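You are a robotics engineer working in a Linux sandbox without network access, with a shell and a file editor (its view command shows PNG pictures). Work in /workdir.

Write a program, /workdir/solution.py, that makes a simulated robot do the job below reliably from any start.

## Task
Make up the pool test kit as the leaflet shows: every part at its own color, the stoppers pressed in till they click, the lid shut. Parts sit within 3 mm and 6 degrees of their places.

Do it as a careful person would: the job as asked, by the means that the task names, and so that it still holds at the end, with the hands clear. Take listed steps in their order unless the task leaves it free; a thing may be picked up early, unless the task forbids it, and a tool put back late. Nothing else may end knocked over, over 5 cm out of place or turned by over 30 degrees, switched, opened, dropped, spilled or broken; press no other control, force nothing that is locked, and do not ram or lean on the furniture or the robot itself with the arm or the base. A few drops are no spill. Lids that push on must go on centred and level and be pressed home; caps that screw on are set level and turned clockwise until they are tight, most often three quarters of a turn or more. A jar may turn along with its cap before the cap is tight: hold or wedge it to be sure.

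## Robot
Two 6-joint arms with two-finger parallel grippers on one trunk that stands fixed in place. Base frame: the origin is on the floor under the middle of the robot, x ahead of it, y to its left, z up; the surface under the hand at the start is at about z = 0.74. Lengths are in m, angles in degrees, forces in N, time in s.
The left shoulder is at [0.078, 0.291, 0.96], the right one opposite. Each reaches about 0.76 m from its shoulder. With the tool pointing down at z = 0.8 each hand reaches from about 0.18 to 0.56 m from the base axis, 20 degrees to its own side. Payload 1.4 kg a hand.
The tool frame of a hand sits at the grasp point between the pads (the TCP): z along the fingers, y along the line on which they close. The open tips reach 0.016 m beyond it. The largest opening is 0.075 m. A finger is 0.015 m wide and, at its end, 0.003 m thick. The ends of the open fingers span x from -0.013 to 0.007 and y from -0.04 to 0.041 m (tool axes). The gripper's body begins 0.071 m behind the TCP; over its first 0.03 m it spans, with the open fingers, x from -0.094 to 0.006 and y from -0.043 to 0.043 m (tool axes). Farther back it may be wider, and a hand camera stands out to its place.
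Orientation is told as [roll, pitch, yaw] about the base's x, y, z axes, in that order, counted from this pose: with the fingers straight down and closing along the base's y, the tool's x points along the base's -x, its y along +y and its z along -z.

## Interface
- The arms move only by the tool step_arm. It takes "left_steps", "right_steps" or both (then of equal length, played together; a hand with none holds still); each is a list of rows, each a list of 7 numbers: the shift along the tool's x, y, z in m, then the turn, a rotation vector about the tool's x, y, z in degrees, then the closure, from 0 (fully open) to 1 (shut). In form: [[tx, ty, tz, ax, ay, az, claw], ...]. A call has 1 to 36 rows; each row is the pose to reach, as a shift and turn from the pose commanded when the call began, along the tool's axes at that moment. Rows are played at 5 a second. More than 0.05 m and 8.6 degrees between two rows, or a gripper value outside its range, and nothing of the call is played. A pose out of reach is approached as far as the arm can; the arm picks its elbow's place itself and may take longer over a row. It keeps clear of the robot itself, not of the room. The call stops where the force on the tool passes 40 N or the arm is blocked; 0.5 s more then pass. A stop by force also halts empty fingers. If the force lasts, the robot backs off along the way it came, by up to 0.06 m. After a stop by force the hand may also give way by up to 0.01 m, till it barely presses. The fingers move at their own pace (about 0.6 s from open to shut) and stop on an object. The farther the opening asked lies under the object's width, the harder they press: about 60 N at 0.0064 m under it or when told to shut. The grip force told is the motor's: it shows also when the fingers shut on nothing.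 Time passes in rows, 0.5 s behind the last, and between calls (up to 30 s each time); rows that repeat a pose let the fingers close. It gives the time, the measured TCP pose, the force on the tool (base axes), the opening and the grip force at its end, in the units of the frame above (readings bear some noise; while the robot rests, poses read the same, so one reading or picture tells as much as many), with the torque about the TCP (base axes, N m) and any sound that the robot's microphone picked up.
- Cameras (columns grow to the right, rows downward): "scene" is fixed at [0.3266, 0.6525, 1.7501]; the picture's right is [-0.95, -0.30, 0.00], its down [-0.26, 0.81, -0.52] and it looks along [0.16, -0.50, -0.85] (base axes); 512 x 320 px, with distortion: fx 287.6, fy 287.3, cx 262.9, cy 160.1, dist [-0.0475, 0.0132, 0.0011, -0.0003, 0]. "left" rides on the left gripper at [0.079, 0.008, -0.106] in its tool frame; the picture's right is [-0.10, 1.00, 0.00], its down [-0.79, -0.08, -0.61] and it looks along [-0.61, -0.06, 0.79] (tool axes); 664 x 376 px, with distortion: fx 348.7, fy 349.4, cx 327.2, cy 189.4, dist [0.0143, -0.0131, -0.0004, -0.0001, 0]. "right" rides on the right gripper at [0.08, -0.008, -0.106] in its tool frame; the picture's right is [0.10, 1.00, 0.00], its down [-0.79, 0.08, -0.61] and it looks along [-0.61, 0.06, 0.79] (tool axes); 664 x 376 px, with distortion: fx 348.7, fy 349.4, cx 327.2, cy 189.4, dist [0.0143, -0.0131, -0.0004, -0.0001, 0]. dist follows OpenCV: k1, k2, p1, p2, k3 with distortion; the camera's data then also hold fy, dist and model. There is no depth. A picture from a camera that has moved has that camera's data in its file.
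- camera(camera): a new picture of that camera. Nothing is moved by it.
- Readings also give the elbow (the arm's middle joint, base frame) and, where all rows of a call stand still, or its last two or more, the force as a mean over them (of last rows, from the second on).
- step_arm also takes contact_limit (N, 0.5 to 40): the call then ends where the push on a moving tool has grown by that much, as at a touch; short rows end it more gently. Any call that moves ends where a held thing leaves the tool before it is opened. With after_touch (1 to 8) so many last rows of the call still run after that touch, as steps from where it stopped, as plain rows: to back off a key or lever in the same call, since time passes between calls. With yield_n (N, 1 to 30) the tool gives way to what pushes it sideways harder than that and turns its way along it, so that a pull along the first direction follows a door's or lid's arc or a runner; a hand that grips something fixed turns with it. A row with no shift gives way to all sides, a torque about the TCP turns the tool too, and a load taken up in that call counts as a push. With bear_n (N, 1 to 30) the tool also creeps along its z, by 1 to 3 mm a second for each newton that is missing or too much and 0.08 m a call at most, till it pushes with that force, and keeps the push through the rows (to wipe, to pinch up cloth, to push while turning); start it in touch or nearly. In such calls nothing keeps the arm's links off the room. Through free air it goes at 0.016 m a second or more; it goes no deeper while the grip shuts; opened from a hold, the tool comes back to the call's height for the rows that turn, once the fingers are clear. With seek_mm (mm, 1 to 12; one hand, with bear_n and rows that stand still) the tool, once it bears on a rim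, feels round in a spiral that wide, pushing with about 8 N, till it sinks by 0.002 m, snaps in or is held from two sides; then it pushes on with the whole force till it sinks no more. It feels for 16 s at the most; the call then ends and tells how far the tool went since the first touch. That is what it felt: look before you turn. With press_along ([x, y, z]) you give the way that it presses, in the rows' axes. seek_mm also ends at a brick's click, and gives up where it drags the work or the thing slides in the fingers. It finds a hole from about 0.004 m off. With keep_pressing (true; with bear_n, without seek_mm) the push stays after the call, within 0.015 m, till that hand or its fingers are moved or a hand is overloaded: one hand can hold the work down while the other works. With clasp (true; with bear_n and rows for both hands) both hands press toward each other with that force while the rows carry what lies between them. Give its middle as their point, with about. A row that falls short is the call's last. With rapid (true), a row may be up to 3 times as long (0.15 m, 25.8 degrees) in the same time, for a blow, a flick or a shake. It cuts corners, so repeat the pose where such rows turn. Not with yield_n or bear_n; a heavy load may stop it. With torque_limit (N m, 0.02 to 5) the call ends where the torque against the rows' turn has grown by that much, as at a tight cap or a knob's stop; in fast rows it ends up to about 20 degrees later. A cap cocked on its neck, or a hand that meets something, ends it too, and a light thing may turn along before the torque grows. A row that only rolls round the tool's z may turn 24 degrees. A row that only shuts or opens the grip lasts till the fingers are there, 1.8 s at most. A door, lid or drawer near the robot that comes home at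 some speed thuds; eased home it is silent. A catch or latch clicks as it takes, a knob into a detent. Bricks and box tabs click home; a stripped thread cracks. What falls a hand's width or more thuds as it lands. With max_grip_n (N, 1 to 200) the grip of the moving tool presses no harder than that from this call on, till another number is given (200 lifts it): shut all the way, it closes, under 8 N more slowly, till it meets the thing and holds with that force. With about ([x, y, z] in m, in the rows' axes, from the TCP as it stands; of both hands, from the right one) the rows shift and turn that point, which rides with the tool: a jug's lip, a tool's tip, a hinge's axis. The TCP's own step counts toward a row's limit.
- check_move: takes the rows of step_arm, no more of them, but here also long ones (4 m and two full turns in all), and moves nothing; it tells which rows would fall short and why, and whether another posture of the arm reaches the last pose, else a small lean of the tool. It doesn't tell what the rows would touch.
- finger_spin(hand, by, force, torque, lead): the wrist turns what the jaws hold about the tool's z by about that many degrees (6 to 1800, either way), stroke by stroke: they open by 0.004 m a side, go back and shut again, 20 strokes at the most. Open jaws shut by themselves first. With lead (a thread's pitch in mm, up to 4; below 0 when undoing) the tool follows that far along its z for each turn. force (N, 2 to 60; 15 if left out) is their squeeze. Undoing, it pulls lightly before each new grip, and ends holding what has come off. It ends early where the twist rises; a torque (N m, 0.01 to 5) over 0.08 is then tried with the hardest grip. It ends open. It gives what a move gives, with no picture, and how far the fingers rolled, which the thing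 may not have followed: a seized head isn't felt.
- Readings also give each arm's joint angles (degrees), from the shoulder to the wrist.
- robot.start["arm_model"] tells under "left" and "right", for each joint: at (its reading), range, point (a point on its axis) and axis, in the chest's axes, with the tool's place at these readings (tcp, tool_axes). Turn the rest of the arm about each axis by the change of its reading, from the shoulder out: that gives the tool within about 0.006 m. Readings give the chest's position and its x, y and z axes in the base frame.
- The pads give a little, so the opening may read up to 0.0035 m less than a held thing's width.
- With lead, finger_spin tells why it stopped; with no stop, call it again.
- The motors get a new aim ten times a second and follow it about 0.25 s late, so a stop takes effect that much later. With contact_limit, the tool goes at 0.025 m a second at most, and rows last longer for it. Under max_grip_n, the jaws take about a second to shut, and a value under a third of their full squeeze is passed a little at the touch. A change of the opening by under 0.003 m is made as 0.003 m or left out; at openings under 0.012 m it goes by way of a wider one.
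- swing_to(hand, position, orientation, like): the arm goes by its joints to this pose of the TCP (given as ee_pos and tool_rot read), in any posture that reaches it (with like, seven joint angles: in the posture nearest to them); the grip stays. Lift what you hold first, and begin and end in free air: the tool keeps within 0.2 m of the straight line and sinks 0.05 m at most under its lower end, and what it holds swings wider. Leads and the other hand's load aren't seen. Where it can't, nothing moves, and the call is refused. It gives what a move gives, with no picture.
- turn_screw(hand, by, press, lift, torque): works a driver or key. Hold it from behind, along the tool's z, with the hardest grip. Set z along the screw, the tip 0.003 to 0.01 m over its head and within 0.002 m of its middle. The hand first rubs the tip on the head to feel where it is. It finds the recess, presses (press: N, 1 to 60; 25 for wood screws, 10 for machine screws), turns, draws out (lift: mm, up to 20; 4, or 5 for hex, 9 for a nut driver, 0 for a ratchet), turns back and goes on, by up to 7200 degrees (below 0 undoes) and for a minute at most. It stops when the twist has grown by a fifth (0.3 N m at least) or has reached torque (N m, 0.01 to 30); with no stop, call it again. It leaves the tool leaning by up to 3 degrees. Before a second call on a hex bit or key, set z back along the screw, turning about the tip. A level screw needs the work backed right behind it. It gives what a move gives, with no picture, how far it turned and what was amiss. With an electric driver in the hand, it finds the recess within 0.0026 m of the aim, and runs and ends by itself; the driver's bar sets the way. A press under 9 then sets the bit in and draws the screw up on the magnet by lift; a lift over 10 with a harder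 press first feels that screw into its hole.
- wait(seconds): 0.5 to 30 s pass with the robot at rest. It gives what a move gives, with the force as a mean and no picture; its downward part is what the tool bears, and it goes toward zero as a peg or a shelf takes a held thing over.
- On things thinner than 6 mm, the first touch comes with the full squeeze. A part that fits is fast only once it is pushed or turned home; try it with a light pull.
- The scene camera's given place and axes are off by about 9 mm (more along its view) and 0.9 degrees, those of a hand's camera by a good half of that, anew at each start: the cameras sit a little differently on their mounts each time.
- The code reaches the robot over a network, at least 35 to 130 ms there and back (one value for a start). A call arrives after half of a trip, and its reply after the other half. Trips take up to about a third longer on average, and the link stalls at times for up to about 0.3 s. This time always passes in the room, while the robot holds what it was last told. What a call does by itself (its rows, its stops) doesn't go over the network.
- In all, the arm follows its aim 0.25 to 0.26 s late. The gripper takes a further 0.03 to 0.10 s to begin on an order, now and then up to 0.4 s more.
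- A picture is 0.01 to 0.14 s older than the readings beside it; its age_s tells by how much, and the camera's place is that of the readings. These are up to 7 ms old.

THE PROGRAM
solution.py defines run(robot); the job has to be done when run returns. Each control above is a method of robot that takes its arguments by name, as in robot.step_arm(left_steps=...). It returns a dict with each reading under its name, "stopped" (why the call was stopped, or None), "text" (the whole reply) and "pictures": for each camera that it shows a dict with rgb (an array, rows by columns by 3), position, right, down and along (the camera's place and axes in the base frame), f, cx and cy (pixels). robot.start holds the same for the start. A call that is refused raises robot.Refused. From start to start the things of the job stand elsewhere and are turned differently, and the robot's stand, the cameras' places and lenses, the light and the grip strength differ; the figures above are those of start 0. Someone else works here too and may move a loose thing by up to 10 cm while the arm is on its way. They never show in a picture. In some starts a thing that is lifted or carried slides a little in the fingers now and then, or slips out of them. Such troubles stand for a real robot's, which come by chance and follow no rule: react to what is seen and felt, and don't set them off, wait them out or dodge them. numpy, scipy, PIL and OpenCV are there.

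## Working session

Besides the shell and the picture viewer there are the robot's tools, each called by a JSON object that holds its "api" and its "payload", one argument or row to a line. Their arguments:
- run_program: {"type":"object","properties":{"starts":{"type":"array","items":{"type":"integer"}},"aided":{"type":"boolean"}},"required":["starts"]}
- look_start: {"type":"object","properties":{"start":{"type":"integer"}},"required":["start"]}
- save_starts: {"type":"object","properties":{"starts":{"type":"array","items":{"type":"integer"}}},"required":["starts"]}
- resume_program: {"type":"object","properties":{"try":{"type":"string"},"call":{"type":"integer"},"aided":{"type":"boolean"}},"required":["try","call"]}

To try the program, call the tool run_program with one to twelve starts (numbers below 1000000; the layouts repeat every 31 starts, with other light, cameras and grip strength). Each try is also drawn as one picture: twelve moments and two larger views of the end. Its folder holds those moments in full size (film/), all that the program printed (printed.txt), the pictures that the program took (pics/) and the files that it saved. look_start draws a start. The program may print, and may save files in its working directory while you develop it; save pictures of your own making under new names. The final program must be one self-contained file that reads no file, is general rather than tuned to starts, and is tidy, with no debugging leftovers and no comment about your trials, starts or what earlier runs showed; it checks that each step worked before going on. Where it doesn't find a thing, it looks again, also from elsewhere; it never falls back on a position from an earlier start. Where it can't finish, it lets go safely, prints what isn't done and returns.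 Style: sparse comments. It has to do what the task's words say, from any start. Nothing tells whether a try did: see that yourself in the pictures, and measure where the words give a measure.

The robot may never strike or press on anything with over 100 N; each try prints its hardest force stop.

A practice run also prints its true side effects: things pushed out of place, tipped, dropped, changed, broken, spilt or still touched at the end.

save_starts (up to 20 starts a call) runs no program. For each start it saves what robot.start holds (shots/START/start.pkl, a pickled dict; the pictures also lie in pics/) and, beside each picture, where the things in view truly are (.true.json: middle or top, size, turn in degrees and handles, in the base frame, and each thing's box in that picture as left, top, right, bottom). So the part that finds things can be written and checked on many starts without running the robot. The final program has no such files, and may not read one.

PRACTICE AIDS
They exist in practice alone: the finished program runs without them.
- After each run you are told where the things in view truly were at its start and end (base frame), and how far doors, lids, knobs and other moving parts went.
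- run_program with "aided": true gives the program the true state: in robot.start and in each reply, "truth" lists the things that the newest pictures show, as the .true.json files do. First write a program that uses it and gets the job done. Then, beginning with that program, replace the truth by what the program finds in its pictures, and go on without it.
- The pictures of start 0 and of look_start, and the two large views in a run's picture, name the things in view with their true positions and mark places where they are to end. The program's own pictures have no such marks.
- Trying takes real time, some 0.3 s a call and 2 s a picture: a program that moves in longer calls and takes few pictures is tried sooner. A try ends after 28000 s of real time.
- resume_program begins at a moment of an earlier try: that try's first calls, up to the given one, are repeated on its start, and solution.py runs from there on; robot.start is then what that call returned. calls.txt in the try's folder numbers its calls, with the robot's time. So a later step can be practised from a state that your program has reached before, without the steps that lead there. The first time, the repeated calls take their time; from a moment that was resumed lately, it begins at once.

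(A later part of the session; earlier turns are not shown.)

```bash
cd /workdir; grep -n "block\|!!" runs/023_start0/debug.txt | head -20; awk 'NR>=1' runs/023_start0/debug.txt | grep -n "" | sed -n '60,175p' | cut -c1-200
```

```text
15:[82 29s]  candidates block ['0.78 0.685,-0.130 0', '0.30 0.651,-0.116 0', '0.16 0.464,0.396 0']
98:[213 70s] !! stirrer: it sits askew; trying again.
171:[315 86s] block right tilt 50.0 0.028 lid False open 0.074
232:[396 95s] !! block: it did not go in; trying again.
290:[470 106s] !! block: it did not go in; trying again.
382:[581 116s] !! yellow slide: it did not go in; trying again.
452:[655 120s] !! yellow slide: it did not go in; trying again.
522:[730 125s] !! yellow slide: it did not go in; trying again.
587:[802 130s] !! yellow slide: it did not go in; trying again.
657:[875 135s] !! yellow slide: it did not go in; trying again.
727:[952 141s] !! yellow slide: it did not go in; trying again.
797:[1025 146s] !! yellow slide: it did not go in; trying again.
867:[1100 151s] !! yellow slide: it did not go in; trying again.
937:[1175 157s] !! yellow slide: it did not go in; trying again.
1007:[1250 162s] !! yellow slide: it did not go in; trying again.
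1077:[1325 168s] !! yellow slide: it did not go in; trying again.
1147:[1400 173s] !! yellow slide: it did not go in; trying again.
1217:[1476 178s] !! yellow slide: it did not go in; trying again.
1287:[1549 183s] !! yellow slide: it did not go in; trying again.
1357:[1621 189s] !! yellow slide: it did not go in; trying again.
60:[154 64s]  gap 25.0 35.6 [ 0.4 -0.4  0.4]
61:[157 64s]  held 0.439 47 0.145 [-0.68  0.28 -0.01  4.34 -1.73 -0.84] true [0.326, 0.145, 0.89] tilt 0 z [0.848, 0.933]
62:[157 65s]  plan 0.622 entry 0.0 own 0.0 station 0 1
63:[161 65s]  held 0.458 49 0.167 [-0.56  0.14 -0.17  1.93 -0.89 -0.33] true [0.492, 0.103, 0.834] tilt 0 z [0.792, 0.877]
64:[161 66s]  case left 0.991 227 [ 0.18  0.21 -0.35  0.39 -3.4   1.61]
65:[161 66s]  rel [ 1.47 -1.96 47.94 -3.71 -1.83 -5.54]
66:[165 66s]  held 0.477 51 0.124 [-0.52  0.13 -0.29  2.03  0.72 -0.39] true [0.491, 0.104, 0.819] tilt 0 z [0.777, 0.862]
67:[165 66s]  case left 0.996 225 [ 0.62  0.72 -0.72 -0.16 -3.14  2.61]
68:[165 66s]  rel [ 0.1  -1.04 32.78  0.05  4.64  0.42]
69:[169 66s]  dab (0, 0) [ 1.14 -0.33 -4.74] [-0.6 -0.1  0.3]
70:[170 66s]  down [-0.61 -0.11  0.12] [-0.5  0.1  3.5]
71:[175 66s]  case left 1.0 238 [ 0.83  0.81 -0.18  0.09 -3.7   2.2 ]
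72:[175 67s]  done 0.841 [(55, np.int64(64))] [-0.25  0.71  1.54 -3.2  -3.59  0.  ] true [0.492, 0.106, 0.786] tilt 0 z [0.744, 0.829]
73:[175 67s]  plan 0.022 entry 0.011 own 0.0 station 0 1
74:[175 67s] stirrer right tilt 30.0 0.014 lid False open 0.038
75:[179 68s]  seen 0.803 61 [ 0.36 -0.62  0.36 -3.09 -2.68  0.03]
76:[183 68s]  seen 0.803 61 [ 1.36 -0.23 -0.33  6.93  7.2  -0.16]
77:[184 68s]  gap 12.6 59.5 [-1.1 -1.3 -0.3]
78:[187 68s]  held 0.711 69 -0.145 [  0.32  -1.02  -0.67 -10.56  -2.81   3.41] true [0.486, -0.165, 0.892] tilt 1 z [0.846, 0.938]
79:[187 68s]  plan 0.011 entry 0.0 own 0.0 station 0 1
80:[190 68s]  watcher 0.345 0.667 [-0.16  0.21  0.08]
81:[192 69s]  held 0.639 62 0.422 [ -0.09  -1.17  -0.48 -13.28  -1.35   4.42] true [0.49, 0.011, 0.84] tilt 0 z [0.794, 0.886]
82:[192 69s]  case right 0.995 198 [-1.68 -0.66 -0.75 -2.47  2.56  0.66]
83:[194 69s]  case left 1.0 54 [-0.85 -0.84 -1.33 -0.63  1.95 -0.44]
84:[194 69s]  side 0.926 63 0.078 [-0.17 -0.63  1.75 -5.42 12.07  0.03]
85:[194 69s]  held 0.639 62 0.417 [ 0.    0.26 -0.56 -0.06 -3.17  0.54] true [0.49, 0.011, 0.84] tilt 0 z [0.794, 0.886]
86:[194 69s]  rel [ 1.35  0.53 50.29 -7.64  1.45  3.07]
87:[199 69s]  held 0.557 54 0.311 [ 0.23  0.63  0.41  7.37 -2.59  0.02] true [0.488, 0.011, 0.822] tilt 0 z [0.776, 0.868]
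88:[199 69s]  case right 0.995 199 [-0.5  -1.78 -0.84 -1.34  3.02 -2.79]
89:[201 69s]  case left 0.981 53 [-0.5  -0.92 -1.18 -0.07  2.09 -0.25]
90:[201 69s]  side 0.855 47 0.105 [-0.    0.12  0.01  1.17 -1.15  0.  ]
91:[201 70s]  held 0.577 56 0.294 [ 0.2   0.03 -0.04  0.18 -3.64  0.02] true [0.489, 0.011, 0.822] tilt 0 z [0.776, 0.868]
92:[201 70s]  rel [ 0.52  2.54 32.45  3.81 -2.93  5.74]
93:[205 70s]  dab (0, 0) [-0.    0.56 -6.46] [ 0.2  0.7 -0.1]
94:[206 70s]  down [ 0.2  -1.07 -0.36] [1.4 0.7 4.6]
95:[211 70s]  case left 0.98 50 [-0.96 -1.01 -1.71  0.47  2.82 -0.83]
96:[213 70s]  case right 0.981 210 [ 0.96 -2.35  0.15 -0.56  1.47 -4.46]
97:[213 70s]  done 0.82 [(46, np.int64(52)), (42, np.int64(54))] [  0.07   0.6   -0.29  81.02 -41.7    1.31] true [0.488, 0.006, 0.79] tilt 6 z [0.743, 0.837]
98:[213 70s] !! stirrer: it sits askew; trying again.
99:[213 71s]  plan 0.022 entry 0.01 own 0.0 station 0 1
100:[213 71s] stirrer right tilt 30.0 0.014 lid False open 0.038
101:[217 72s]  seen 0.792 57 [-1.09 -2.04  0.99  7.3   3.29  3.31]
102:[221 72s]  seen 0.764 55 [-3.94 -1.34  0.74  2.94 -6.23 -2.29]
103:[223 72s]  gap 12.4 59.9 [2.  1.1 0. ]
104:[226 72s]  held 0.577 56 -0.136 [ 0.38 -0.28  0.78  0.45  1.01 -0.54] true [0.486, 0.006, 0.896] tilt 6 z [0.85, 0.943]
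105:[226 72s]  plan 0.011 entry 0.0 own 0.0 station 0 1
106:[229 73s]  watcher 0.341 0.667 [-0.18  0.19  0.08]
107:[231 73s]  held 0.619 60 0.098 [ 0.57 -0.52  0.18 -1.6  -1.33  0.06] true [0.494, 0.013, 0.835] tilt 0 z [0.789, 0.881]
108:[231 73s]  case right 0.995 196 [-0.96 -0.81 -0.65 -1.78  0.93 -0.75]
109:[233 73s]  case left 1.0 57 [-0.66 -1.31 -1.22  1.11  1.67 -0.81]
110:[233 73s]  side 0.882 60 0.04 [ 4.63 -0.21 -0.14 -1.77 -1.8  -0.  ]
111:[233 73s]  held 0.639 62 0.435 [ 0.05  0.42  0.34  0.81 -1.85  0.95] true [0.494, 0.013, 0.835] tilt 0 z [0.789, 0.881]
112:[233 73s]  rel [ 6.02  0.01 46.87  1.14 -7.23 -1.17]
113:[236 73s]  held 0.577 56 0.278 [ 0.09  0.51 -0.19  4.09 -3.36  0.43] true [0.49, 0.01, 0.82] tilt 1 z [0.774, 0.866]
114:[236 73s]  case right 0.99 206 [-1.48 -0.76 -0.59 -2.42  1.04  0.05]
115:[238 73s]  case left 1.0 54 [-0.59 -1.21 -1.18  0.95  2.22 -1.04]
116:[238 73s]  side 0.873 48 0.088 [-0.08  0.09 -1.56  0.77  6.65 -0.  ]
117:[238 73s]  held 0.557 54 0.242 [ 0.06 -0.14 -0.55 -2.81 -2.44  0.42] true [0.49, 0.01, 0.82] tilt 1 z [0.774, 0.866]
118:[238 73s]  rel [ 0.12  0.34 29.16  0.82  3.05 -1.11]
119:[242 73s]  dab (0, 0) [ 1.32  1.15 -3.83] [ 0.3 -0.8  0.1]
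120:[243 73s]  down [-0.94 -0.41  1.27] [0. 0. 2.]
121:[248 74s]  case left 1.0 54 [-0.84 -0.77 -1.65  1.51  3.38 -0.11]
122:[250 74s]  case right 0.977 211 [-0.09 -2.41 -0.55 -2.41  1.34 -3.26]
123:[250 74s]  done 0.883 [(47, np.int64(52)), (48, np.int64(54))] [ 0.8   0.85 -0.44 -3.07  7.3  -0.08] true [0.491, 0.01, 0.79] tilt 0 z [0.744, 0.836]
124:[250 75s]  plan 0.215 entry 0.156 own 0.0 station 0 1
125:[250 75s] tube right tilt 30.0 0.025 lid False open 0.049
126:[254 75s]  seen 0.472 59 [ 3.9   0.95  0.8   2.11  0.3  -0.08]
127:[258 76s]  seen 0.384 48 [ 0.93  2.08  0.67 -0.74 -3.51 -1.51]
128:[259 76s]  gap 24.0 35.2 [-1.  -0.3 -0.4]
129:[262 76s]  held 0.536 67 -0.738 [ 1.6  -0.81  1.23 -9.85 -6.93  3.15] true [0.343, -0.269, 0.886] tilt 1 z [0.847, 0.924]
130:[262 76s]  plan 0.064 entry 0.0 own 0.0 station 0 1
131:[266 77s]  held 0.76 95 0.302 [-0.84  0.09  1.38  0.57  6.87 -0.11] true [0.489, 0.056, 0.832] tilt 1 z [0.794, 0.87]
132:[266 77s]  case right 0.992 118 [-1.65 -0.66 -1.06 -1.54  1.78 -0.82]
133:[266 77s]  rel [-0.55 -0.86 49.24  8.15 14.17  0.61]
134:[271 77s]  held 0.776 97 0.337 [-0.87  0.04  1.38 -1.65  6.94  0.81] true [0.488, 0.056, 0.811] tilt 0 z [0.773, 0.849]
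135:[271 77s]  case right 0.968 120 [-1.19 -1.06 -0.59 -1.13  2.2  -1.45]
136:[271 77s]  rel [-0.91 -0.29 28.53 -4.7   6.6   0.52]
137:[273 77s]  dab (0, 0) [ 2.19  1.57 -2.34] [ 0.1 -1.8 -0.1]
138:[274 77s]  dab (0, 0) [ 1.17  0.67 -5.32] [0.6 1.2 0.9]
139:[275 77s]  down [-1.72 -0.98  0.99] [ 0.3 -0.4  1.3]
140:[280 77s]  case right 0.978 132 [ 0.17 -2.29 -0.24 -0.35  2.14 -4.23]
141:[280 77s]  done 0.854 [(67, np.int64(77))] [ 0.41 -0.17  0.37 -4.05 14.1  -0.01] true [0.49, 0.059, 0.782] tilt 0 z [0.744, 0.82]
142:[280 80s]  plan 1.645 entry 0.086 own 0.8 station 0 1
143:[280 80s] teal stopper left tilt 25.0 0.026 lid False open 0.05
144:[284 80s]  seen 0.897 35 [-0.13  0.66 -0.04 -0.2  -0.11  0.  ]
145:[287 80s]  seen 0.622 28 [ 0.3  -0.7  -0.05 -0.01  0.06 -0.04]
146:[288 81s]  gap 24.4 60.7 [-2.2  2.3  0.1]
147:[291 81s]  held 0.442 19 -0.047 [ 0.17 -0.25 -0.02 -2.18 -3.93  0.3 ] 
148:[291 81s]  plan 0.072 entry 0.0 own 0.0 station 0 1
149:[294 82s]  watcher 0.841 1.0 [-0.09 -0.22  0.07]
150:[296 82s]  held 0.488 21 -0.046 [ 0.11 -0.26 -0.03 -3.13 -2.41  0.63] 
151:[296 83s]  case left 1.0 70 [-0.17  1.16 -0.82 -2.79 -2.3   0.93]
152:[298 83s]  case right 0.928 90 [-1.55 -1.75 -0.67  1.45  4.68  1.26]
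153:[298 83s]  side 0.806 25 -0.142 [-3.68  0.22  1.63  4.75 18.67 -0.04]
154:[298 83s]  held 0.442 19 -0.165 [ 0.4   0.28  0.39 -1.46 -2.89  0.98] 
155:[298 84s]  host 0.714 65 [ 1.12 -1.    0.27  2.7   4.19  0.  ]
156:[298 84s]  rel [-4.36 -0.04 29.54  0.57 11.55  2.33]
157:[301 84s]  held 0.419 18 -0.287 [ 0.52  0.19  0.46 -1.48 -3.6   0.68] 
158:[301 84s]  case left 0.965 83 [ 0.15  0.69 -0.72 -2.99 -2.6   1.65]
159:[303 84s]  case right 0.891 82 [-1.77 -1.98 -0.9   1.49  4.84  1.13]
160:[303 85s]  side 0.794 27 -0.1 [  0.02   0.29  -0.29   5.6  -33.03   0.09]
161:[303 85s]  held 0.442 19 -0.271 [ 0.34 -0.02  0.27 -3.89 -6.11  0.08] 
162:[303 85s]  host 0.788 67 [ 1.21 -1.04  0.37  2.78  4.44  0.  ]
163:[303 85s]  rel [  0.05  -0.26  14.14  -3.51 -33.85   2.54]
164:[307 85s]  dab (0, 0) [ 1.37 -1.22 -3.89] [-1.5  0.8  0.9]
165:[308 85s]  down [-2.74  1.39 -2.28] [ 2.1 -1.1  3.5]
166:[309 85s]  press 0.02 [-2.77  2.49 -1.29] [ 1.7 -1.   9.4] 
167:[310 85s]  press 0.028 [-3.12  2.73 -0.45] [-0.4  0.2 11.7] 
168:[311 85s]  press 0.036 [-3.39  3.56 -0.35] [-0.7  1.4 13. ] 
169:[312 85s]  press 0.044 [-3.34  3.59  0.93] [-2.7  0.9 15.7] snap
170:[315 86s]  plan 7.095 entry 5.913 own 1.0 station 0 1
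171:[315 86s] block right tilt 50.0 0.028 lid False open 0.074
172:[319 87s]  seen 0.697 219 [ -0.1   -1.95  -3.33  -2.4   -1.48 -10.22]
173:[323 87s]  seen 0.64 87 [-3.86 -0.48 -0.52  0.15 -1.39  2.92]
174:[325 87s]  gap 27.8 60.0 [-2.4 -0.1 -0.5]
175:[328 87s]  held 0.0 0 0.0 [ 0.  0.  0. -0.  0. -0.] true [0.661, -0.147, 0.866] tilt 3 z [0.823, 0.909]
```

```bash
cd /workdir && cat src/i_job.py src/c_case.py
```

```text
# ---------------------------------------------------------------- finding the parts

SEARCH_ORDER = ('yellow', 'orange', 'red', 'purple', 'blue', 'green', 'pink', 'black', 'brown', 'rack', 'block',
                'tube', 'white', 'teal stopper', 'yellow stopper', 'red stopper')
SURE, LIKELY = 0.68, 0.5


class Scene(Bench):
    """Where the parts are."""

    def __init__(self, robot):
        super().__init__(robot)
        self.parts = make_parts()
        self.rack = Rack(self.parts)

    def things(self, *without):
        return [piece for part in (*self.parts.values(), self.rack)
                if part.pose is not None and not part.lost and part not in without for piece in part.solids(part.pose)]

    def base_of(self, part):
        return part.host.pose if part.host else self.case

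    def seat_of(self, part):
        return self.base_of(part) @ part.seat

    def set_case(self, frame):
        self.case = standing(*frame[:2, 3], yaw_of(frame))
        for part in self.parts.values():
            if part.placed:
                part.pose = self.seat_of(part)

    def note(self, thing, frame):
        thing.pose, thing.lost = frame, False
        if thing is self.rack:
            for part, place in self.rack.members.items():
                self.note(part, frame @ place)
        if frame[1, 3] > self.case[1, 3] - 0.12:
            self.free_depth = max(self.free_depth, apply(inv(self.case), frame[:3, 3])[0] + 0.055)

    def searcher(self, pictures, middle=None, radius=1.0):
        low, high = np.array([0.12, -0.66]), np.array([0.88, 0.66])
        if middle is not None:
            low, high = np.maximum(low, middle[:2] - radius), np.minimum(high, middle[:2] + radius)
        return Search(pictures, low, high, self.screens() + [case_box(self.case)])

    def opaque(self, *without):
        return self.screens() + [case_box(self.case)] + self.things(self.parts['block'], self.parts['tube'], *without)

    def candidates(self, search, thing, lying=False):
        own = [thing, *self.rack.members] if thing is self.rack else [thing]
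        taken, search.screens = self.things(*own) + [case_box(self.case)], self.opaque(*own)
        found = search.find(thing, taken)
        if lying and thing is not self.rack:
            found += [(share - 0.05, frame) for share, frame in search.find(thing, taken, True)]
        doubtful = [self.leaflet_space()]
        found = [(share + thing.faint - 0.1 * (clearance(frame[None, :3, 3], 0.01, doubtful) < 0), frame) for share, frame in found]
        return sorted(found, key=lambda result: -result[0])

    def look_around(self, middle, radius, most):
        grid = np.linspace(-radius, radius, 7)
        points = np.array([(middle[0] + x, middle[1] + y, TABLE + 0.035) for x in grid for y in grid])
        return self.survey(points[clearance(points[:, None], 0.0, [case_box(self.case)]) > 0], sharp=0.28, most=most)

    def pin_down(self, thing, found, lying=False):
        """Takes the best candidate if it is beyond doubt, or else the one that a closer look bears out."""
        debug(' candidates', thing.name, [f'{s:.2f} {f[0,3]:.3f},{f[1,3]:.3f} {lean_of(f):.0f}' for s, f in found[:3]])
        if found and found[0][0] > SURE and all(
                share < found[0][0] - 0.12 or np.linalg.norm(frame[:3, 3] - found[0][1][:3, 3]) < 0.03
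                for share, frame in found[1:]):
            self.note(thing, found[0][1])
            return
        closer = []
        for share, frame in found[:3]:
            if share > max(0.25, found[0][0] - 0.25) and not any(share > SURE for share, _ in closer):
                middle = apply(frame, thing.height / 2 * UP)
                pictures = self.look_around(middle, 0.02, 3)
                if pictures:
                    closer += self.candidates(self.searcher(pictures, middle, 0.11), thing, lying)[:1]
        debug(' closer', [f'{s:.2f} {f[0,3]:.3f},{f[1,3]:.3f} {lean_of(f):.0f}' for s, f in closer])
        share, frame = max(closer + found[:1], key=lambda result: result[0], default=(0, None))
        if share > LIKELY:
            self.note(thing, frame)

    def find_parts(self):
        self.survey(SURVEYED, self.pictures)
        search = self.searcher(self.pictures[:])
        things = [self.parts.get(name, self.rack) for name in SEARCH_ORDER]
        for thing in things:
            self.pin_down(thing, self.candidates(search, thing))
        for thing in things:
            if thing.lost:
                self.find_again(thing)

    def find_again(self, part):
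        """Looks near where the part was last, then ever farther."""
        thing = self.rack if part in self.rack.members else part
        thing.lost, thing.sunk, pictures = True, False, []
        for radius in (1.0, 1.0) if thing.pose is None else (0.12, 0.25, 1.0):
            if radius < 1:
                middle = apply(thing.pose, thing.height / 2 * UP)
                pictures += self.look_around(middle, radius, 6)
                search = self.searcher(pictures, middle, radius + 0.1)
            else:
                pictures += self.survey(SURVEYED)
                search = self.searcher(pictures)
            self.pin_down(thing, self.candidates(search, thing, True), True)
            if not thing.lost:
                part.sought = True
                return
        raise Stuck(f'the {thing.name} was not found')

    def free_spots(self, room, count):
        """Well spread places among the parts' first places that are clear and handy."""
        cells = np.array([(x, y, TABLE + 0.015) for x in np.arange(0.2, 0.6, 0.02) for y in np.arange(-0.5, 0.5, 0.02)])
        inside = [cv2.pointPolygonTest(self.work_area, (float(x), float(y)), True) > room - 0.035 for x, y, _ in cells]
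        reach = np.min([np.linalg.norm((cells - shoulder(arm.side))[:, :2], axis=1) for arm in self.arms], 0)
        shadow = solid(self.case, (-CASE_HALF[0], -CASE_HALF[1], 0), (0.5, CASE_HALF[1], RIM))
        clear = clearance(cells[:, None], room - 0.02, self.things() + [shadow]) > 0.02
        cells = cells[inside & clear & (reach > 0.2) & (reach < 0.46)]
        spots = list(cells[np.argsort(np.linalg.norm(cells - self.case[:3, 3], axis=1))[:1]])
        while 0 < len(spots) < min(count, len(cells)):
            spots.append(cells[np.argmax(np.min([np.linalg.norm(cells - spot, axis=1) for spot in spots], 0))])
        return [shift(x, y, TABLE) for x, y, _ in spots]

    def mark_work_area(self):
        corners = apply(self.case, np.array([(x, y, 0) for x in (-0.1, 0.1) for y in (-0.16, 0.16)]))
        places = [part.pose[:3, 3] for part in self.parts.values()]
        self.work_area = cv2.convexHull(np.float32(np.r_[corners, places][:, :2]))


# ---------------------------------------------------------------- planning

EASY, RELAY_COST, LID_COST = 6.0, 4.0, 5.0
LID_ANGLES = rad(np.arange(110, -1, -5))
LOWERED_STEPS = 18


class Planner(Scene):
    def surroundings(self, arm, part, lid=LID_OPEN, other_joints=None):
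        other = self.other(arm)
        return (self.things(part, part.host, self.rack) + ROBOT_SOLIDS + [self.leaflet_space()]
                + lid_solids(self.case, lid) + arm_solids(other, home(other) if other_joints is None else other_joints))

    def socket(self, part):
        return case_solids(self.case) + (part.host.solids(part.host.pose) if part.host else [])

    def table_reaches(self, arm, part, frame, grips, solids, skew=0.0):
        rack = self.rack.solids(self.rack.pose)
        if part.sunk:
            return reaches(arm, part, frame, grips, solids + rack, self.socket(part), part.depth)
        solids = solids + self.socket(part)
        if part in self.rack.members:
            return reaches(arm, part, frame, grips, solids, rack, self.rack.height)
        return reaches(arm, part, frame, grips, solids + rack, skew=skew)

    def pick_reaches(self, part, grips):
        """Each arm's Reach for each grip; where the open lid is in the way, the other arm holds it lowered."""
        def with_solids(arm, solids):
            found = self.table_reaches(arm, part, part.pose, grips, solids)
            for skew in part.skews if costs_of(found).min() > 2 and lean_of(part.pose) < 0.3 and not part.sunk else ():
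                found = better_of(found, self.table_reaches(arm, part, part.pose, grips, solids, rad(skew)),
                                  2 + abs(skew) / 12)
            return found

        found = [with_solids(arm, self.surroundings(arm, part)) for arm in self.arms]
        if min((costs_of(mine) + costs_of(grips)).min() for mine in found) > LID_COST:
            for k, arm in enumerate(self.arms):
                other = self.other(arm)
                path, _ = self.way_for_lid(other, LID_ANGLES[:LOWERED_STEPS])
                if len(path) > LOWERED_STEPS / 2:
                    solids = self.surroundings(arm, part, LID_ANGLES[len(path) - 1], other.joints_for(path[-1]))
                    found[k] = better_of(found[k], with_solids(arm, solids), LID_COST, lid_lowered=True)
        return found[0] + found[1]

    def seat_reaches(self, arm, part, grips, wanted):
        solids = self.surroundings(arm, part) + self.rack.solids(self.rack.pose)
        found = np.array([Reach() for _ in grips])
        for drop, cost in part.drops:
            chosen = np.flatnonzero(wanted & (costs_of(found) > cost))
            if len(chosen):
                raised = reaches(arm, part, shift(z=drop) @ self.seat_of(part), [grips[k] for k in chosen], solids,
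                                 self.socket(part), part.depth - drop, False)
                found[chosen] = better_of(found[chosen], raised, cost, drop=drop)
        return found

    def way_for_lid(self, arm, angles):
        other = self.other(arm)
        solids = self.things() + ROBOT_SOLIDS + wall_solids(self.case) + arm_solids(other, home(other)) + [table_solid()]
        return lid_path(arm, self.case, angles, solids)

    def first_hop(self, part, grips, entry):
        """Chooses among all arms and grips, which cost `entry` to get, and where to bring the part with it.

        Where no grip suits the seat, the part is first stood on the table and gripped anew.
        Gives the choice's index, the Reach for letting go, and whether that is at the seat.
        """
        def at_seat(wanted):
            return [reach for arm, mine in zip(self.arms, wanted.reshape(2, -1))
                    for reach in self.seat_reaches(arm, part, grips, mine)]

        own, least = np.tile(costs_of(grips), 2), entry.min()
        stations = [at_seat(entry + own < least + EASY)]
        onward = costs_of(stations[0])[None]
        for lying in (False, True):
            if (entry + own + onward).min() > least + (30 if lying else EASY):
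                if not lying:
                    stations = [at_seat(np.isfinite(own))]
                for spot in self.free_spots(max(part.half[0], lying * part.height / 2) + 0.035, 4 if lying else 7):
                    for stance in part.stances(30)[lying] if lying or part.stands else ():
                        stations.append([reach for arm in self.arms for reach in self.table_reaches(
                            arm, part, spot @ stance, grips, self.surroundings(arm, part))])
                costs = onward = np.array([costs_of(station) for station in stations])
                rest = np.r_[0, np.full(len(costs) - 1, np.inf)]
                for _ in range(4):
                    onward = costs + rest[:, None]
                    rest[1:] = RELAY_COST + (costs[1:] + own + onward.min(0)).min(1)
        totals = entry + own + onward
        station, choice = np.unravel_index(totals.argmin(), totals.shape)
        debug(' plan', totals.min(), 'entry', entry[choice], 'own', own[choice], 'station', station, len(stations))
        if not np.isfinite(totals.min()):
            raise Stuck(f'no grip brings the {part.name} to its place')
        return choice, stations[station][choice], station == 0


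# ---------------------------------------------------------------- the case
# Its frame lies on the table under its middle, x toward the hinge.

PLATE, FLOOR, RIM, POCKET_TOP = 0.029, 0.004, 0.0455, 0.023
CASE_HALF = np.array([0.0825, 0.145])
POCKET = np.array([-0.053, 0.0])
HINGE = np.array([0.084, 0.0, 0.0455])
TAB_PINCH, TAB_WIDTH = np.array([-0.179, 0.0, 0.009]), 0.05
LID_LENGTH, LID_DEPTH, LID_OPEN = 0.168, 0.066, rad(110)
PLATE_RGB, CASE_RGB = (212, 217, 230), (45, 70, 140)
# Each well's x, y and its ring's outer radius in mm, and the ring's colour beside PLATE_RGB.
WELLS = {
    'grey': (0, -116, 10.3, (146, 153, 167)), 'teal': (0, -66, 18.65, (82, 161, 173)),
    'purple': (2, -20, 19.35, (132, 98, 187)), 'blue': (2, 26, 19.35, (84, 125, 219)),
    'green': (2, 72, 19.35, (92, 175, 126)), 'pink': (2, 118, 19.35, (245, 160, 202)),
    'white': (51, -116, 24.35, (235, 235, 240)), 'brown': (51, -66, 24.35, (135, 105, 98)),
    'yellow': (54, -20, 19.35, (240, 210, 100)), 'black': (54, 26, 19.35, (80, 80, 88)),
    'orange': (54, 72, 19.35, (235, 147, 103)), 'red': (54, 118, 19.35, (205, 92, 100))}


def well_centre(name, z=PLATE):
    return np.array([WELLS[name][0] * MM, WELLS[name][1] * MM, z])


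def make_case_outline():
    outline = Outline()
    for name, (_, _, radius, rgb) in WELLS.items():
        if name != 'white':
            outline.circle(well_centre(name), radius * MM, log_colour(PLATE_RGB) - log_colour(rgb))
    return outline.array()


CASE_OUTLINE = make_case_outline()


def lid_frame(case, angle):
    """At the hinge, with x running back from the lid's free edge and z out through its top."""
    return case @ pose(turn([0, angle, 0]), HINGE)


def lid_solids(case, angle):
    lid, half = lid_frame(case, angle), CASE_HALF[1]
    return [solid(lid, (-LID_LENGTH, -half, LID_DEPTH - 0.004), (0, half, LID_DEPTH)),
            solid(lid, (-LID_LENGTH, -half, 0), (0, 0.004 - half, LID_DEPTH)),
            solid(lid, (-LID_LENGTH, half - 0.004, 0), (0, half, LID_DEPTH)),
            solid(lid, (-LID_LENGTH, -half, 0), (0.004 - LID_LENGTH, half, LID_DEPTH)),
            solid(lid, (-0.006, -half, 0), (0, half, LID_DEPTH)),
            solid(lid, (-LID_LENGTH - 0.02, -0.025, -0.004), (-LID_LENGTH, 0.025, 0.013))]


def wall_solids(case):
    x, y = CASE_HALF
    return [solid(case, (-x, -y, 0), (0.003 - x, y, RIM)), solid(case, (x - 0.003, -y, 0), (x, y, RIM)),
            solid(case, (-x, -y, 0), (x, 0.003 - y, RIM)), solid(case, (-x, y - 0.003, 0), (x, y, RIM))]


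def case_box(case):
    return solid(case, (*-CASE_HALF, 0), (*CASE_HALF, RIM))


def case_solids(case):
    x, y = CASE_HALF
    return wall_solids(case) + [solid(case, (-0.026, -y, 0), (x, y, PLATE)),
                                solid(case, (-0.073, -0.062, 0), (-0.033, 0.062, POCKET_TOP))]


def fit_case(picture, prior, spread, solids=(), ladders=((5, 3, 2, 1.5),)):
    def outline_at(frame):
        return CASE_OUTLINE[unhidden(picture.eye, apply(frame, CASE_OUTLINE[:, 0]), [*solids, *wall_solids(frame)])]
    return best_fit(Fit(picture, prior, spread, outline_at, known_step, None, reaches) for reaches in ladders)


def annulus(inner, outer, cell):
    size = int(outer / cell) + 2
    radius = np.hypot(*np.mgrid[-size:size + 1, -size:size + 1]) * cell
    kernel = np.clip((radius - inner) / cell + 0.5, 0, 1) * np.clip((outer - radius) / cell + 0.5, 0, 1)
    return (kernel / kernel.sum()).astype(np.float32)


def ring_candidates(picture, cell=0.002):
    """Places on the plate's plane that look like a coloured ring: well, place (complex) and score."""
    xs, ys = np.arange(0.15, 0.8, cell), np.arange(-0.4, 0.5, cell)
    pixels = picture.project(np.stack(np.broadcast_arrays(xs[:, None], ys[None], TABLE + PLATE), -1))
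    seen = ((pixels > 0) & (pixels < picture.size)).all(-1)
    flat = log_colour(picture.colours(pixels)) * seen[..., None]
    scores = dict.fromkeys(('teal', 'purple', 'blue', 'green', 'pink', 'yellow', 'orange', 'red'), 0)
    for scale in (0.88, 1, 1.13):
        hole, ring, around = (cv2.filter2D(flat, -1, annulus(a * scale * MM, b * scale * MM, cell))
                              for a, b in ((-9, 11), (14.5, 18), (20.5, 24)))
        tint = ring - around - (ring - around).mean(2, keepdims=True)
        dark = np.clip((around - hole).mean(2) / 0.7, 0, 1) * seen
        strength = (tint ** 2).sum(2)
        for name in scores:
            wanted = log_colour(WELLS[name][3]) - log_colour(PLATE_RGB)
            wanted -= wanted.mean()
            match = tint @ unit(wanted)
            match = (match - np.sqrt(np.maximum(strength - match ** 2, 0))) / np.linalg.norm(wanted)
            scores[name] = np.maximum(scores[name], np.minimum(match, 1) * dark).astype(np.float32)
    found = []
    for name, score in scores.items():
        for _ in range(4):
            i, j = np.unravel_index(score.argmax(), score.shape)
            if score[i, j] > 0.15:
                found.append((name, xs[i] + 1j * ys[j], score[i, j]))
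            cv2.circle(score, (int(j), int(i)), 11, 0, -1)
    return found


def find_case(picture):
    """Looks for the case anywhere in the picture; gives a Fit or None."""
    found = ring_candidates(picture)
    if len(found) < 4:
        return None
    wells = np.array([well_centre(name) for name, _, _ in found])
    model = wells @ [1, 1j, 0]
    seen, score = np.array([f[1] for f in found]), np.array([f[2] for f in found])
    best, chosen = 0, np.zeros(0)
    for a, b in itertools.combinations(range(len(found)), 2):
        factor = (seen[a] - seen[b]) / (model[a] - model[b] or 1e-9)
        if 0.75 < abs(factor) < 1.3 and abs(np.angle(factor)) < 1.2:
            miss = abs(seen[a] + factor * (model - model[a]) - seen)
            total = (score * (1 - miss / 0.018))[miss < 0.009].sum()
            if total > best:
                best, chosen = total, miss < 0.009
    if chosen.sum() < 4:
        return None
    factor, origin = np.polyfit(model[chosen], seen[chosen], 1)
    guess = standing(origin.real, origin.imag, np.angle(factor))
    pixels = picture.project(np.c_[seen.real, seen.imag, 0 * score + TABLE + PLATE][chosen])
    spread = np.r_[[0.03] * 3, [0.08] * 3]
    change = least_squares(lambda v: np.r_[
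        (picture.project(apply(guess @ step(v), wells[chosen])) - pixels).ravel(), v / spread], np.zeros(6)).x
    fit = fit_case(picture, guess @ step(change), spread)
    return fit if fit.hits > 70 and fit.share > 0.55 else None
```

```bash
cd /workdir && sed -n '175,400p' runs/023_start0/debug.txt | grep -v " case " | cut -c1-170 | head -150
```

```text
[328 87s]  held 0.0 0 0.0 [ 0.  0.  0. -0.  0. -0.] true [0.661, -0.147, 0.866] tilt 3 z [0.823, 0.909]
[328 87s]  plan 0.182 entry 0.0 own 0.0 station 0 1
[332 88s]  held 0.0 0 0.0 [ 0.  0.  0.  0. -0. -0.] true [0.439, 0.126, 0.831] tilt 1 z [0.79, 0.871]
[332 88s]  rel [-5.14  2.48 47.16 17.38 -2.2   5.42]
[337 88s]  held 0.0 0 0.0 [ 0.  0.  0. -0.  0.  0.] true [0.437, 0.122, 0.81] tilt 1 z [0.77, 0.85]
[337 88s]  rel [-1.05  0.33 26.33  4.45  4.49  3.29]
[339 88s]  dab (0, 0) [ 1.57  3.42 -0.59] [-0.6  0.1  1.5]
[340 88s]  dab (0, 0) [ 1.81  3.03 -0.68] [0.  0.1 0.4]
[341 88s]  dab (-1.5, 0) [ 1.64  3.18 -0.8 ] [-1.1  0.5  1. ]
[342 88s]  dab (1.5, 0) [0.23 1.91 0.06] [1.  1.9 0.4]
[343 88s]  dab (0, 1.3) [0.93 2.83 0.31] [1.4 1.2 0. ]
[344 88s]  dab (0, -1.3) [-1.99 -0.38  1.26] [0.3 0.6 1.2]
[345 88s]  dab (-3, 0) [-0.78  1.51  1.01] [-1.8 -2.   0.2]
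[346 88s]  dab (3, 0) [ 0.44 -1.76  1.14] [-2.3 -1.5  1.5]
[349 89s]  watcher 0.273 0.667 [-0.26  0.06  0.15]
[351 89s]  held 0.0 0 0.0 [ 0.  0.  0. -0. -0. -0.] true [0.435, 0.116, 0.815] tilt 0 z [0.775, 0.855]
[353 89s]  side 0.86 123 0.185 [ 3.14  1.25  0.41  4.69 16.87 38.59]
[353 89s]  held 0.941 16 -0.016 [ 0.96  0.02  0.73  0.08 -5.6  -4.4 ] true [0.435, 0.116, 0.815] tilt 0 z [0.775, 0.855]
[353 89s]  rel [ 8.31 -1.84 32.75 -5.13 13.12 27.58]
[357 89s]  held 0.628 27 -0.05 [ 0.83 -0.12  0.81 -1.12 -3.38 -1.45] true [0.438, 0.123, 0.811] tilt 1 z [0.77, 0.851]
[359 90s]  side 0.809 114 0.156 [-0.67  0.66 -0.97 -6.4  14.63 23.82]
[359 90s]  held 0.338 27 -0.255 [  1.36   0.33   0.63   1.42 -10.12  -9.33] true [0.438, 0.124, 0.811] tilt 1 z [0.77, 0.851]
[359 91s]  rel [ 1.53  1.92 27.73 -8.31  7.22 11.42]
[363 91s]  dab (0, 0) [-0.03  1.65  0.71] [-0.7 -1.7  0.6]
[364 91s]  dab (0, 0) [0.4  1.05 0.47] [0.9 0.  1.5]
[365 91s]  dab (-1.5, 0) [1.21 0.67 0.49] [-4.4 -3.4  0.7]
[366 91s]  dab (1.5, 0) [0.87 0.97 0.31] [ 0.4 -0.6  2. ]
[367 91s]  dab (0, 1.3) [0.94 1.15 0.41] [3.4 0.9 1.1]
[368 91s]  dab (0, -1.3) [ 2.21 -0.2   0.31] [-2.8 -1.4 -0.6]
[369 91s]  dab (-3, 0) [0.11 1.66 0.61] [-0.2 -1.3  1.7]
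[370 91s]  dab (3, 0) [1.76 0.65 0.74] [ 2.   0.9 -0.4]
[374 91s]  held 0.338 24 -0.026 [ 1.43  0.09  0.96  0.92 -8.36 -6.67] true [0.433, 0.124, 0.815] tilt 1 z [0.774, 0.856]
[376 92s]  side 0.854 123 0.137 [-1.81  1.24 -1.01  4.23 13.24 12.91]
[376 92s]  held 0.261 23 -0.021 [ 1.22  0.08  0.86  0.57 -7.45 -5.6 ] true [0.433, 0.124, 0.815] tilt 1 z [0.774, 0.856]
[376 93s]  rel [ 1.03 -1.81 32.16 12.25  9.6  17.84]
[381 93s]  held 0.112 19 -0.158 [ 0.91  0.17  0.53  0.36 -6.33 -4.4 ] true [0.437, 0.126, 0.81] tilt 1 z [0.769, 0.851]
[383 94s]  side 0.851 120 0.204 [-0.09  0.47 -0.57 -5.69  4.52 12.64]
[383 94s]  held 0.06 13 -0.158 [ 1.05 -0.02  0.96 -0.89 -3.89 -0.95] true [0.437, 0.126, 0.81] tilt 1 z [0.769, 0.851]
[383 95s]  rel [-2.32  0.85 26.09 -4.79 15.17 18.11]
[387 95s]  dab (0, 0) [0.94 2.87 0.61] [ 0.  -0.7  0.1]
[388 95s]  dab (0, 0) [0.66 2.61 0.79] [3.3 1.6 0.8]
[389 95s]  dab (-1.5, 0) [0.04 2.55 0.49] [-0.3 -1.  -0.2]
[390 95s]  dab (1.5, 0) [ 1.21 -0.21  0.12] [0.4 0.1 0.7]
[391 95s]  dab (0, 1.3) [-0.28  0.35  0.4 ] [ 0.6  0.8 -0.2]
[392 95s]  dab (0, -1.3) [ 0.78 -0.57  0.21] [-1.3 -0.9 -0.1]
[393 95s]  dab (-3, 0) [-0.84  2.28  0.19] [-0.9 -1.4  0.2]
[394 95s]  dab (3, 0) [ 0.41 -1.23  0.52] [ 0.3  0.5 -0.1]
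[396 95s] !! block: it did not go in; trying again.
[400 96s]  held 0.051 11 -0.208 [ 0.79  0.04  0.68 -0.83 -3.13 -0.83] true [0.433, 0.122, 0.888] tilt 1 z [0.847, 0.929]
[400 96s]  plan 1.661 entry 0.0 own 0.0 station 0 1
[405 97s]  held 0.056 12 -0.19 [ 0.9   0.02  0.79 -0.81 -3.56 -1.  ] true [0.437, 0.129, 0.834] tilt 2 z [0.792, 0.876]
[405 97s]  rel [-5.75  1.94 50.15 11.86  8.03  4.7 ]
[409 97s]  held 0.023 5 0.018 [-0.36 -0.03 -0.33  0.34  1.31 -0.22] true [0.434, 0.125, 0.812] tilt 2 z [0.77, 0.854]
[409 98s]  rel [-1.08 -1.81 28.27  5.45  0.19  6.89]
[412 98s]  dab (0, 0) [-0.27  4.01  0.4 ] [-0.1 -0.8  1.1]
[413 98s]  dab (0, 0) [-0.3   2.76  0.32] [ 0.  -0.1  0.7]
[414 98s]  dab (-1.5, 0) [-1.07  3.09  0.21] [-1.3 -2.4  1.3]
[415 98s]  dab (1.5, 0) [ 0.11  1.41 -0.34] [-0.5  0.7  2.2]
[416 98s]  dab (0, 1.3) [-0.68  1.58  0.29] [0.3 1.  0.9]
[417 98s]  dab (0, -1.3) [0.54 0.97 0.16] [-1.1  0.2  2.3]
[418 98s]  dab (-3, 0) [-0.19  1.88  0.15] [-0.8 -0.5  0.5]
[419 98s]  dab (3, 0) [ 0.48 -1.73  0.38] [ 1.3 -0.1  1.3]
[422 99s]  watcher 0.277 0.667 [-0.26  0.07  0.15]
[424 99s]  held 0.056 12 -0.19 [ 0.92  0.04  0.78 -0.71 -3.9  -1.21] true [0.434, 0.12, 0.812] tilt 1 z [0.771, 0.853]
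[426 100s]  side 0.893 108 0.167 [  1.15   0.49   0.31   3.11 -12.53 -12.03]
[426 100s]  held 0.158 19 -0.244 [ 0.72  0.01  0.32 -0.19 -5.4  -6.11] true [0.434, 0.12, 0.812] tilt 1 z [0.771, 0.854]
[426 101s]  rel [  4.35  -1.89  28.64 -15.43   5.58   4.34]
[431 101s]  held 0.164 19 -0.217 [ 0.72 -0.11  0.51 -0.94 -3.58 -3.11] true [0.438, 0.123, 0.81] tilt 2 z [0.768, 0.851]
[433 102s]  side 0.887 110 0.214 [ 0.4   0.22 -0.39  2.02 -2.35 -8.53]
[433 103s]  held 0.115 18 -0.249 [ 1.24 -0.12  0.74 -0.79 -6.75 -6.35] true [0.438, 0.124, 0.81] tilt 2 z [0.768, 0.851]
[433 103s]  rel [ 1.01  2.83 26.1   7.38  0.62 -3.7 ]
[437 103s]  dab (0, 0) [-0.37  3.24  0.04] [-3.1 -3.1  1.3]
[438 103s]  dab (0, 0) [ 0.01  2.99 -0.06] [0.9 0.2 1.7]
[439 103s]  dab (-1.5, 0) [-0.06  3.2  -0.48] [-0.8 -1.2  1.8]
[440 103s]  dab (1.5, 0) [0.85 1.68 0.09] [0.5 0.5 0.6]
[441 103s]  dab (0, 1.3) [0.01 2.39 0.71] [-0.3  1.3  2. ]
[442 103s]  dab (0, -1.3) [-0.25  0.73  0.08] [-0.4 -0.5  0.6]
[443 103s]  dab (-3, 0) [0.06 2.09 0.37] [-0.8 -1.2  1.3]
[444 103s]  dab (3, 0) [1.95 0.35 0.32] [ 0.4  1.6 -0.1]
[448 104s]  held 0.12 18 -0.179 [ 1.34 -0.09  0.69 -0.25 -8.35 -8.68] true [0.432, 0.123, 0.812] tilt 1 z [0.771, 0.853]
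[450 105s]  side 0.86 104 0.216 [ 0.37  0.02  0.21 -1.79 -3.39 -7.57]
[450 105s]  held 0.15 18 -0.154 [ 1.09 -0.04  0.49  0.1  -7.58 -8.65] true [0.432, 0.123, 0.812] tilt 1 z [0.771, 0.853]
[450 106s]  rel [  1.48  -3.73  28.15 -12.04  10.13  -2.56]
[455 106s]  held 0.564 22 -0.047 [ 1.44 -0.25  0.9  -0.31 -7.8  -8.44] true [0.436, 0.125, 0.814] tilt 1 z [0.773, 0.855]
[457 106s]  side 0.852 104 0.212 [ -0.17   0.19  -0.69   0.73  -1.11 -12.67]
[457 106s]  held 0.8 12 -0.09 [ 0.77 -0.29  0.74 -0.85 -2.01 -0.3 ] true [0.436, 0.125, 0.814] tilt 1 z [0.772, 0.855]
[457 106s]  rel [  0.58  -0.43  31.06  -1.62  -2.86 -14.36]
[461 106s]  dab (0, 0) [1.1  0.37 0.17] [-1.7 -2.1  4. ]
[462 106s]  dab (0, 0) [0.3  1.52 0.85] [ 1.7 -0.9  2.3]
[463 106s]  dab (-1.5, 0) [-0.16  1.89  0.84] [-1.9 -2.4  2.6]
[464 106s]  dab (1.5, 0) [1.54 1.04 0.82] [-0.1 -1.1  1.9]
[465 106s]  dab (0, 1.3) [0.77 2.38 0.66] [ 1.9 -1.3  3.2]
[466 106s]  dab (0, -1.3) [1.61 1.25 0.39] [-1.2 -1.   1.9]
[467 106s]  dab (-3, 0) [0.15 2.21 0.55] [-1.5 -2.3  1.8]
[468 106s]  dab (3, 0) [0.91 1.73 0.56] [5.8 3.6 0. ]
[470 106s] !! block: it did not go in; trying again.
[474 107s]  held 0.389 21 -0.042 [ 0.87 -0.17  0.61 -0.2  -4.46 -4.22] true [0.435, 0.126, 0.89] tilt 2 z [0.848, 0.932]
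[474 107s]  plan 3.166 entry 0.0 own 0.0 station 0 1
[478 108s]  watcher 0.291 0.667 [-0.21  0.14  0.1 ]
[480 108s]  held 0.8 12 -0.053 [ 0.89 -0.22  0.66 -0.32 -4.26 -4.  ] true [0.436, 0.131, 0.831] tilt 1 z [0.79, 0.872]
[482 109s]  side 0.683 56 -0.197 [  0.52  -0.47  -0.99   3.99 -11.22 -31.89]
[482 109s]  held 0.0 0 0.0 [ 0.  0.  0. -0.  0.  0.] true [0.436, 0.131, 0.831] tilt 1 z [0.79, 0.872]
[482 109s]  rel [ -5.45  -0.04  47.59  12.2   -2.41 -23.94]
[487 109s]  held 0.0 0 0.0 [ 0.  0.  0. -0.  0. -0.] true [0.436, 0.126, 0.809] tilt 0 z [0.769, 0.85]
[489 110s]  side 0.815 97 0.021 [-0.09  0.88 -0.14  9.49 -1.64 -9.4 ]
[489 110s]  held 0.0 0 0.0 [ 0.  0.  0. -0.  0. -0.] true [0.436, 0.126, 0.809] tilt 0 z [0.769, 0.85]
[489 110s]  rel [ 0.2   0.03 25.78  8.77  2.56 -0.04]
[492 110s]  dab (0, 0) [ 1.03  0.7  -1.9 ] [0.8 0.  0.6]
[493 110s]  dab (0, 0) [ 0.47  1.13 -2.  ] [0.6 0.2 2.1]
[494 110s]  dab (-1.5, 0) [-0.16  1.94 -2.52] [ 1.   0.2 -0.1]
[495 110s]  dab (1.5, 0) [ 0.98 -0.61 -5.45] [ 0.7  1.1 -1.4]
[496 110s]  down [-0.98 -2.62  0.04] [-2.2 -1.3  0.6]
[503 111s]  done 0.835 [(253, np.int64(314)), (204, np.int64(232))] [-0.07  0.93 -0.01  6.07  1.94 -7.08] true [0.437, 0.126, 0.784] tilt 0 z [0.744, 0.824]
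[503 111s]  plan 1.779 entry 0.204 own 0.25 station 0 1
[503 111s] yellow slide right tilt 35.0 0.004 lid False open 0.028
[507 111s]  seen 0.842 48 [ 1.82  0.94 -0.32 12.92  6.97 37.5 ]
[512 112s]  seen 0.5 36 [  0.38   1.39  -0.09  29.76   3.91 -48.08]
[513 112s]  gap 3.0 59.5 [-1.2 -1.8 -0.2]
[516 112s]  held 0.75 81 -0.97 [ 0.23 -0.23 -0.37  2.79 -3.69 34.7 ] true [0.525, -0.073, 0.888] tilt 1 z [0.844, 0.932]
[516 112s]  plan 1.28 entry 0.0 own 0.0 station 0 1
[519 112s]  watcher 0.93 1.0 [-0.21  0.05  0.05]
[521 113s]  held 0.633 69 -0.59 [-0.79 -0.2   0.16 -3.56  4.45 13.45] true [0.438, 0.113, 0.891] tilt 1 z [0.847, 0.935]
[523 113s]  side 0.899 80 -0.667 [ 0.42  2.54 -0.56 -0.87 -7.7  -1.32]
[523 113s]  held 0.664 73 -0.333 [-0.14 -0.4   0.08 -0.1   0.34 28.71] true [0.438, 0.113, 0.891] tilt 1 z [0.846, 0.935]
[523 113s]  host 0.956 109 [-0.45  0.32  0.   -0.86 -1.18 -6.64]
[523 113s]  rel [-0.95  0.49 81.15  7.97 -0.39  8.77]
[528 113s]  held 0.645 71 -0.215 [-0.13 -0.36  0.07 -2.86  0.93 19.72] true [0.437, 0.113, 0.871] tilt 0 z [0.827, 0.915]
[530 113s]  side 0.947 89 -0.68 [ 0.04  1.56 -0.21 -3.4   2.19 -0.32]
[530 114s]  held 0.627 69 -0.091 [-0.06 -0.28  0.08 -2.02  0.81 11.64] true [0.437, 0.113, 0.871] tilt 0 z [0.827, 0.915]
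[530 114s]  host 0.968 149 [-0.78  0.21 -0.02 -0.35 -2.58 -7.98]
[530 114s]  rel [-0.54 -0.78 61.83 -5.01  0.07  2.98]
[532 114s]  dab (0, 0) [-1.35 -0.16 -7.13] [3.6 3.5 0.9]
[533 114s]  down [ 1.22 -0.35 -7.  ] [ 0.7 -0.6  1.2]
[537 114s]  held 0.673 74 -0.247 [-0.04 -0.34  0.09  2.66 -0.02 28.73] true [0.438, 0.112, 0.892] tilt 1 z [0.848, 0.936]
[539 114s]  side 0.901 82 -0.759 [ 0.54  1.57 -0.52 -0.45 -1.07 -1.25]
[539 114s]  held 0.718 79 -0.179 [-0.05 -0.15  0.05  1.82 -0.49 16.63] true [0.438, 0.112, 0.892] tilt 1 z [0.848, 0.936]
[539 114s]  host 0.964 108 [-0.11  0.29 -0.1  -0.84 -1.27 -7.95]
[539 114s]  rel [-1.17  0.33 82.29 13.99  0.48 35.53]
[544 114s]  held 0.691 76 -0.093 [-0.05 -0.17  0.06  0.1  -0.15 15.76] true [0.437, 0.11, 0.872] tilt 1 z [0.828, 0.916]
[546 114s]  side 0.904 85 -0.622 [-0.26  0.62 -0.16 -6.91  2.97 -3.51]
[546 114s]  held 0.691 76 -0.02 [-0.01 -0.07  0.04  0.53 -0.26  6.14] true [0.437, 0.11, 0.872] tilt 1 z [0.828, 0.916]
[546 114s]  host 0.981 152 [-0.44  0.18 -0.08 -0.36 -2.04 -9.78]
[546 114s]  rel [ 1.21 -1.27 63.17 -4.69 -4.79  4.7 ]
[548 114s]  dab (0, 0) [2.21 4.11 0.82] [8.5 6.  3.5]
[549 114s]  dab (0, 0) [ 0.21  0.27 -1.48] [2.1 1.5 2.7]
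[550 114s]  dab (-1.5, 0) [-0.38  0.86 -1.37] [2.2 1.4 2.2]
[551 114s]  dab (1.5, 0) [-0.11 -0.39 -1.3 ] [5.1 3.2 4.8]
[552 114s]  dab (0, 1.3) [-0.36 -0.8  -1.16] [ 0.3 -0.1  0.8]
[553 114s]  dab (0, -1.3) [2.08 1.04 0.14] [2.5 2.5 2.9]
[554 114s]  dab (-3, 0) [2.2  2.57 0.22] [-0.5 -0.1  1.4]
```

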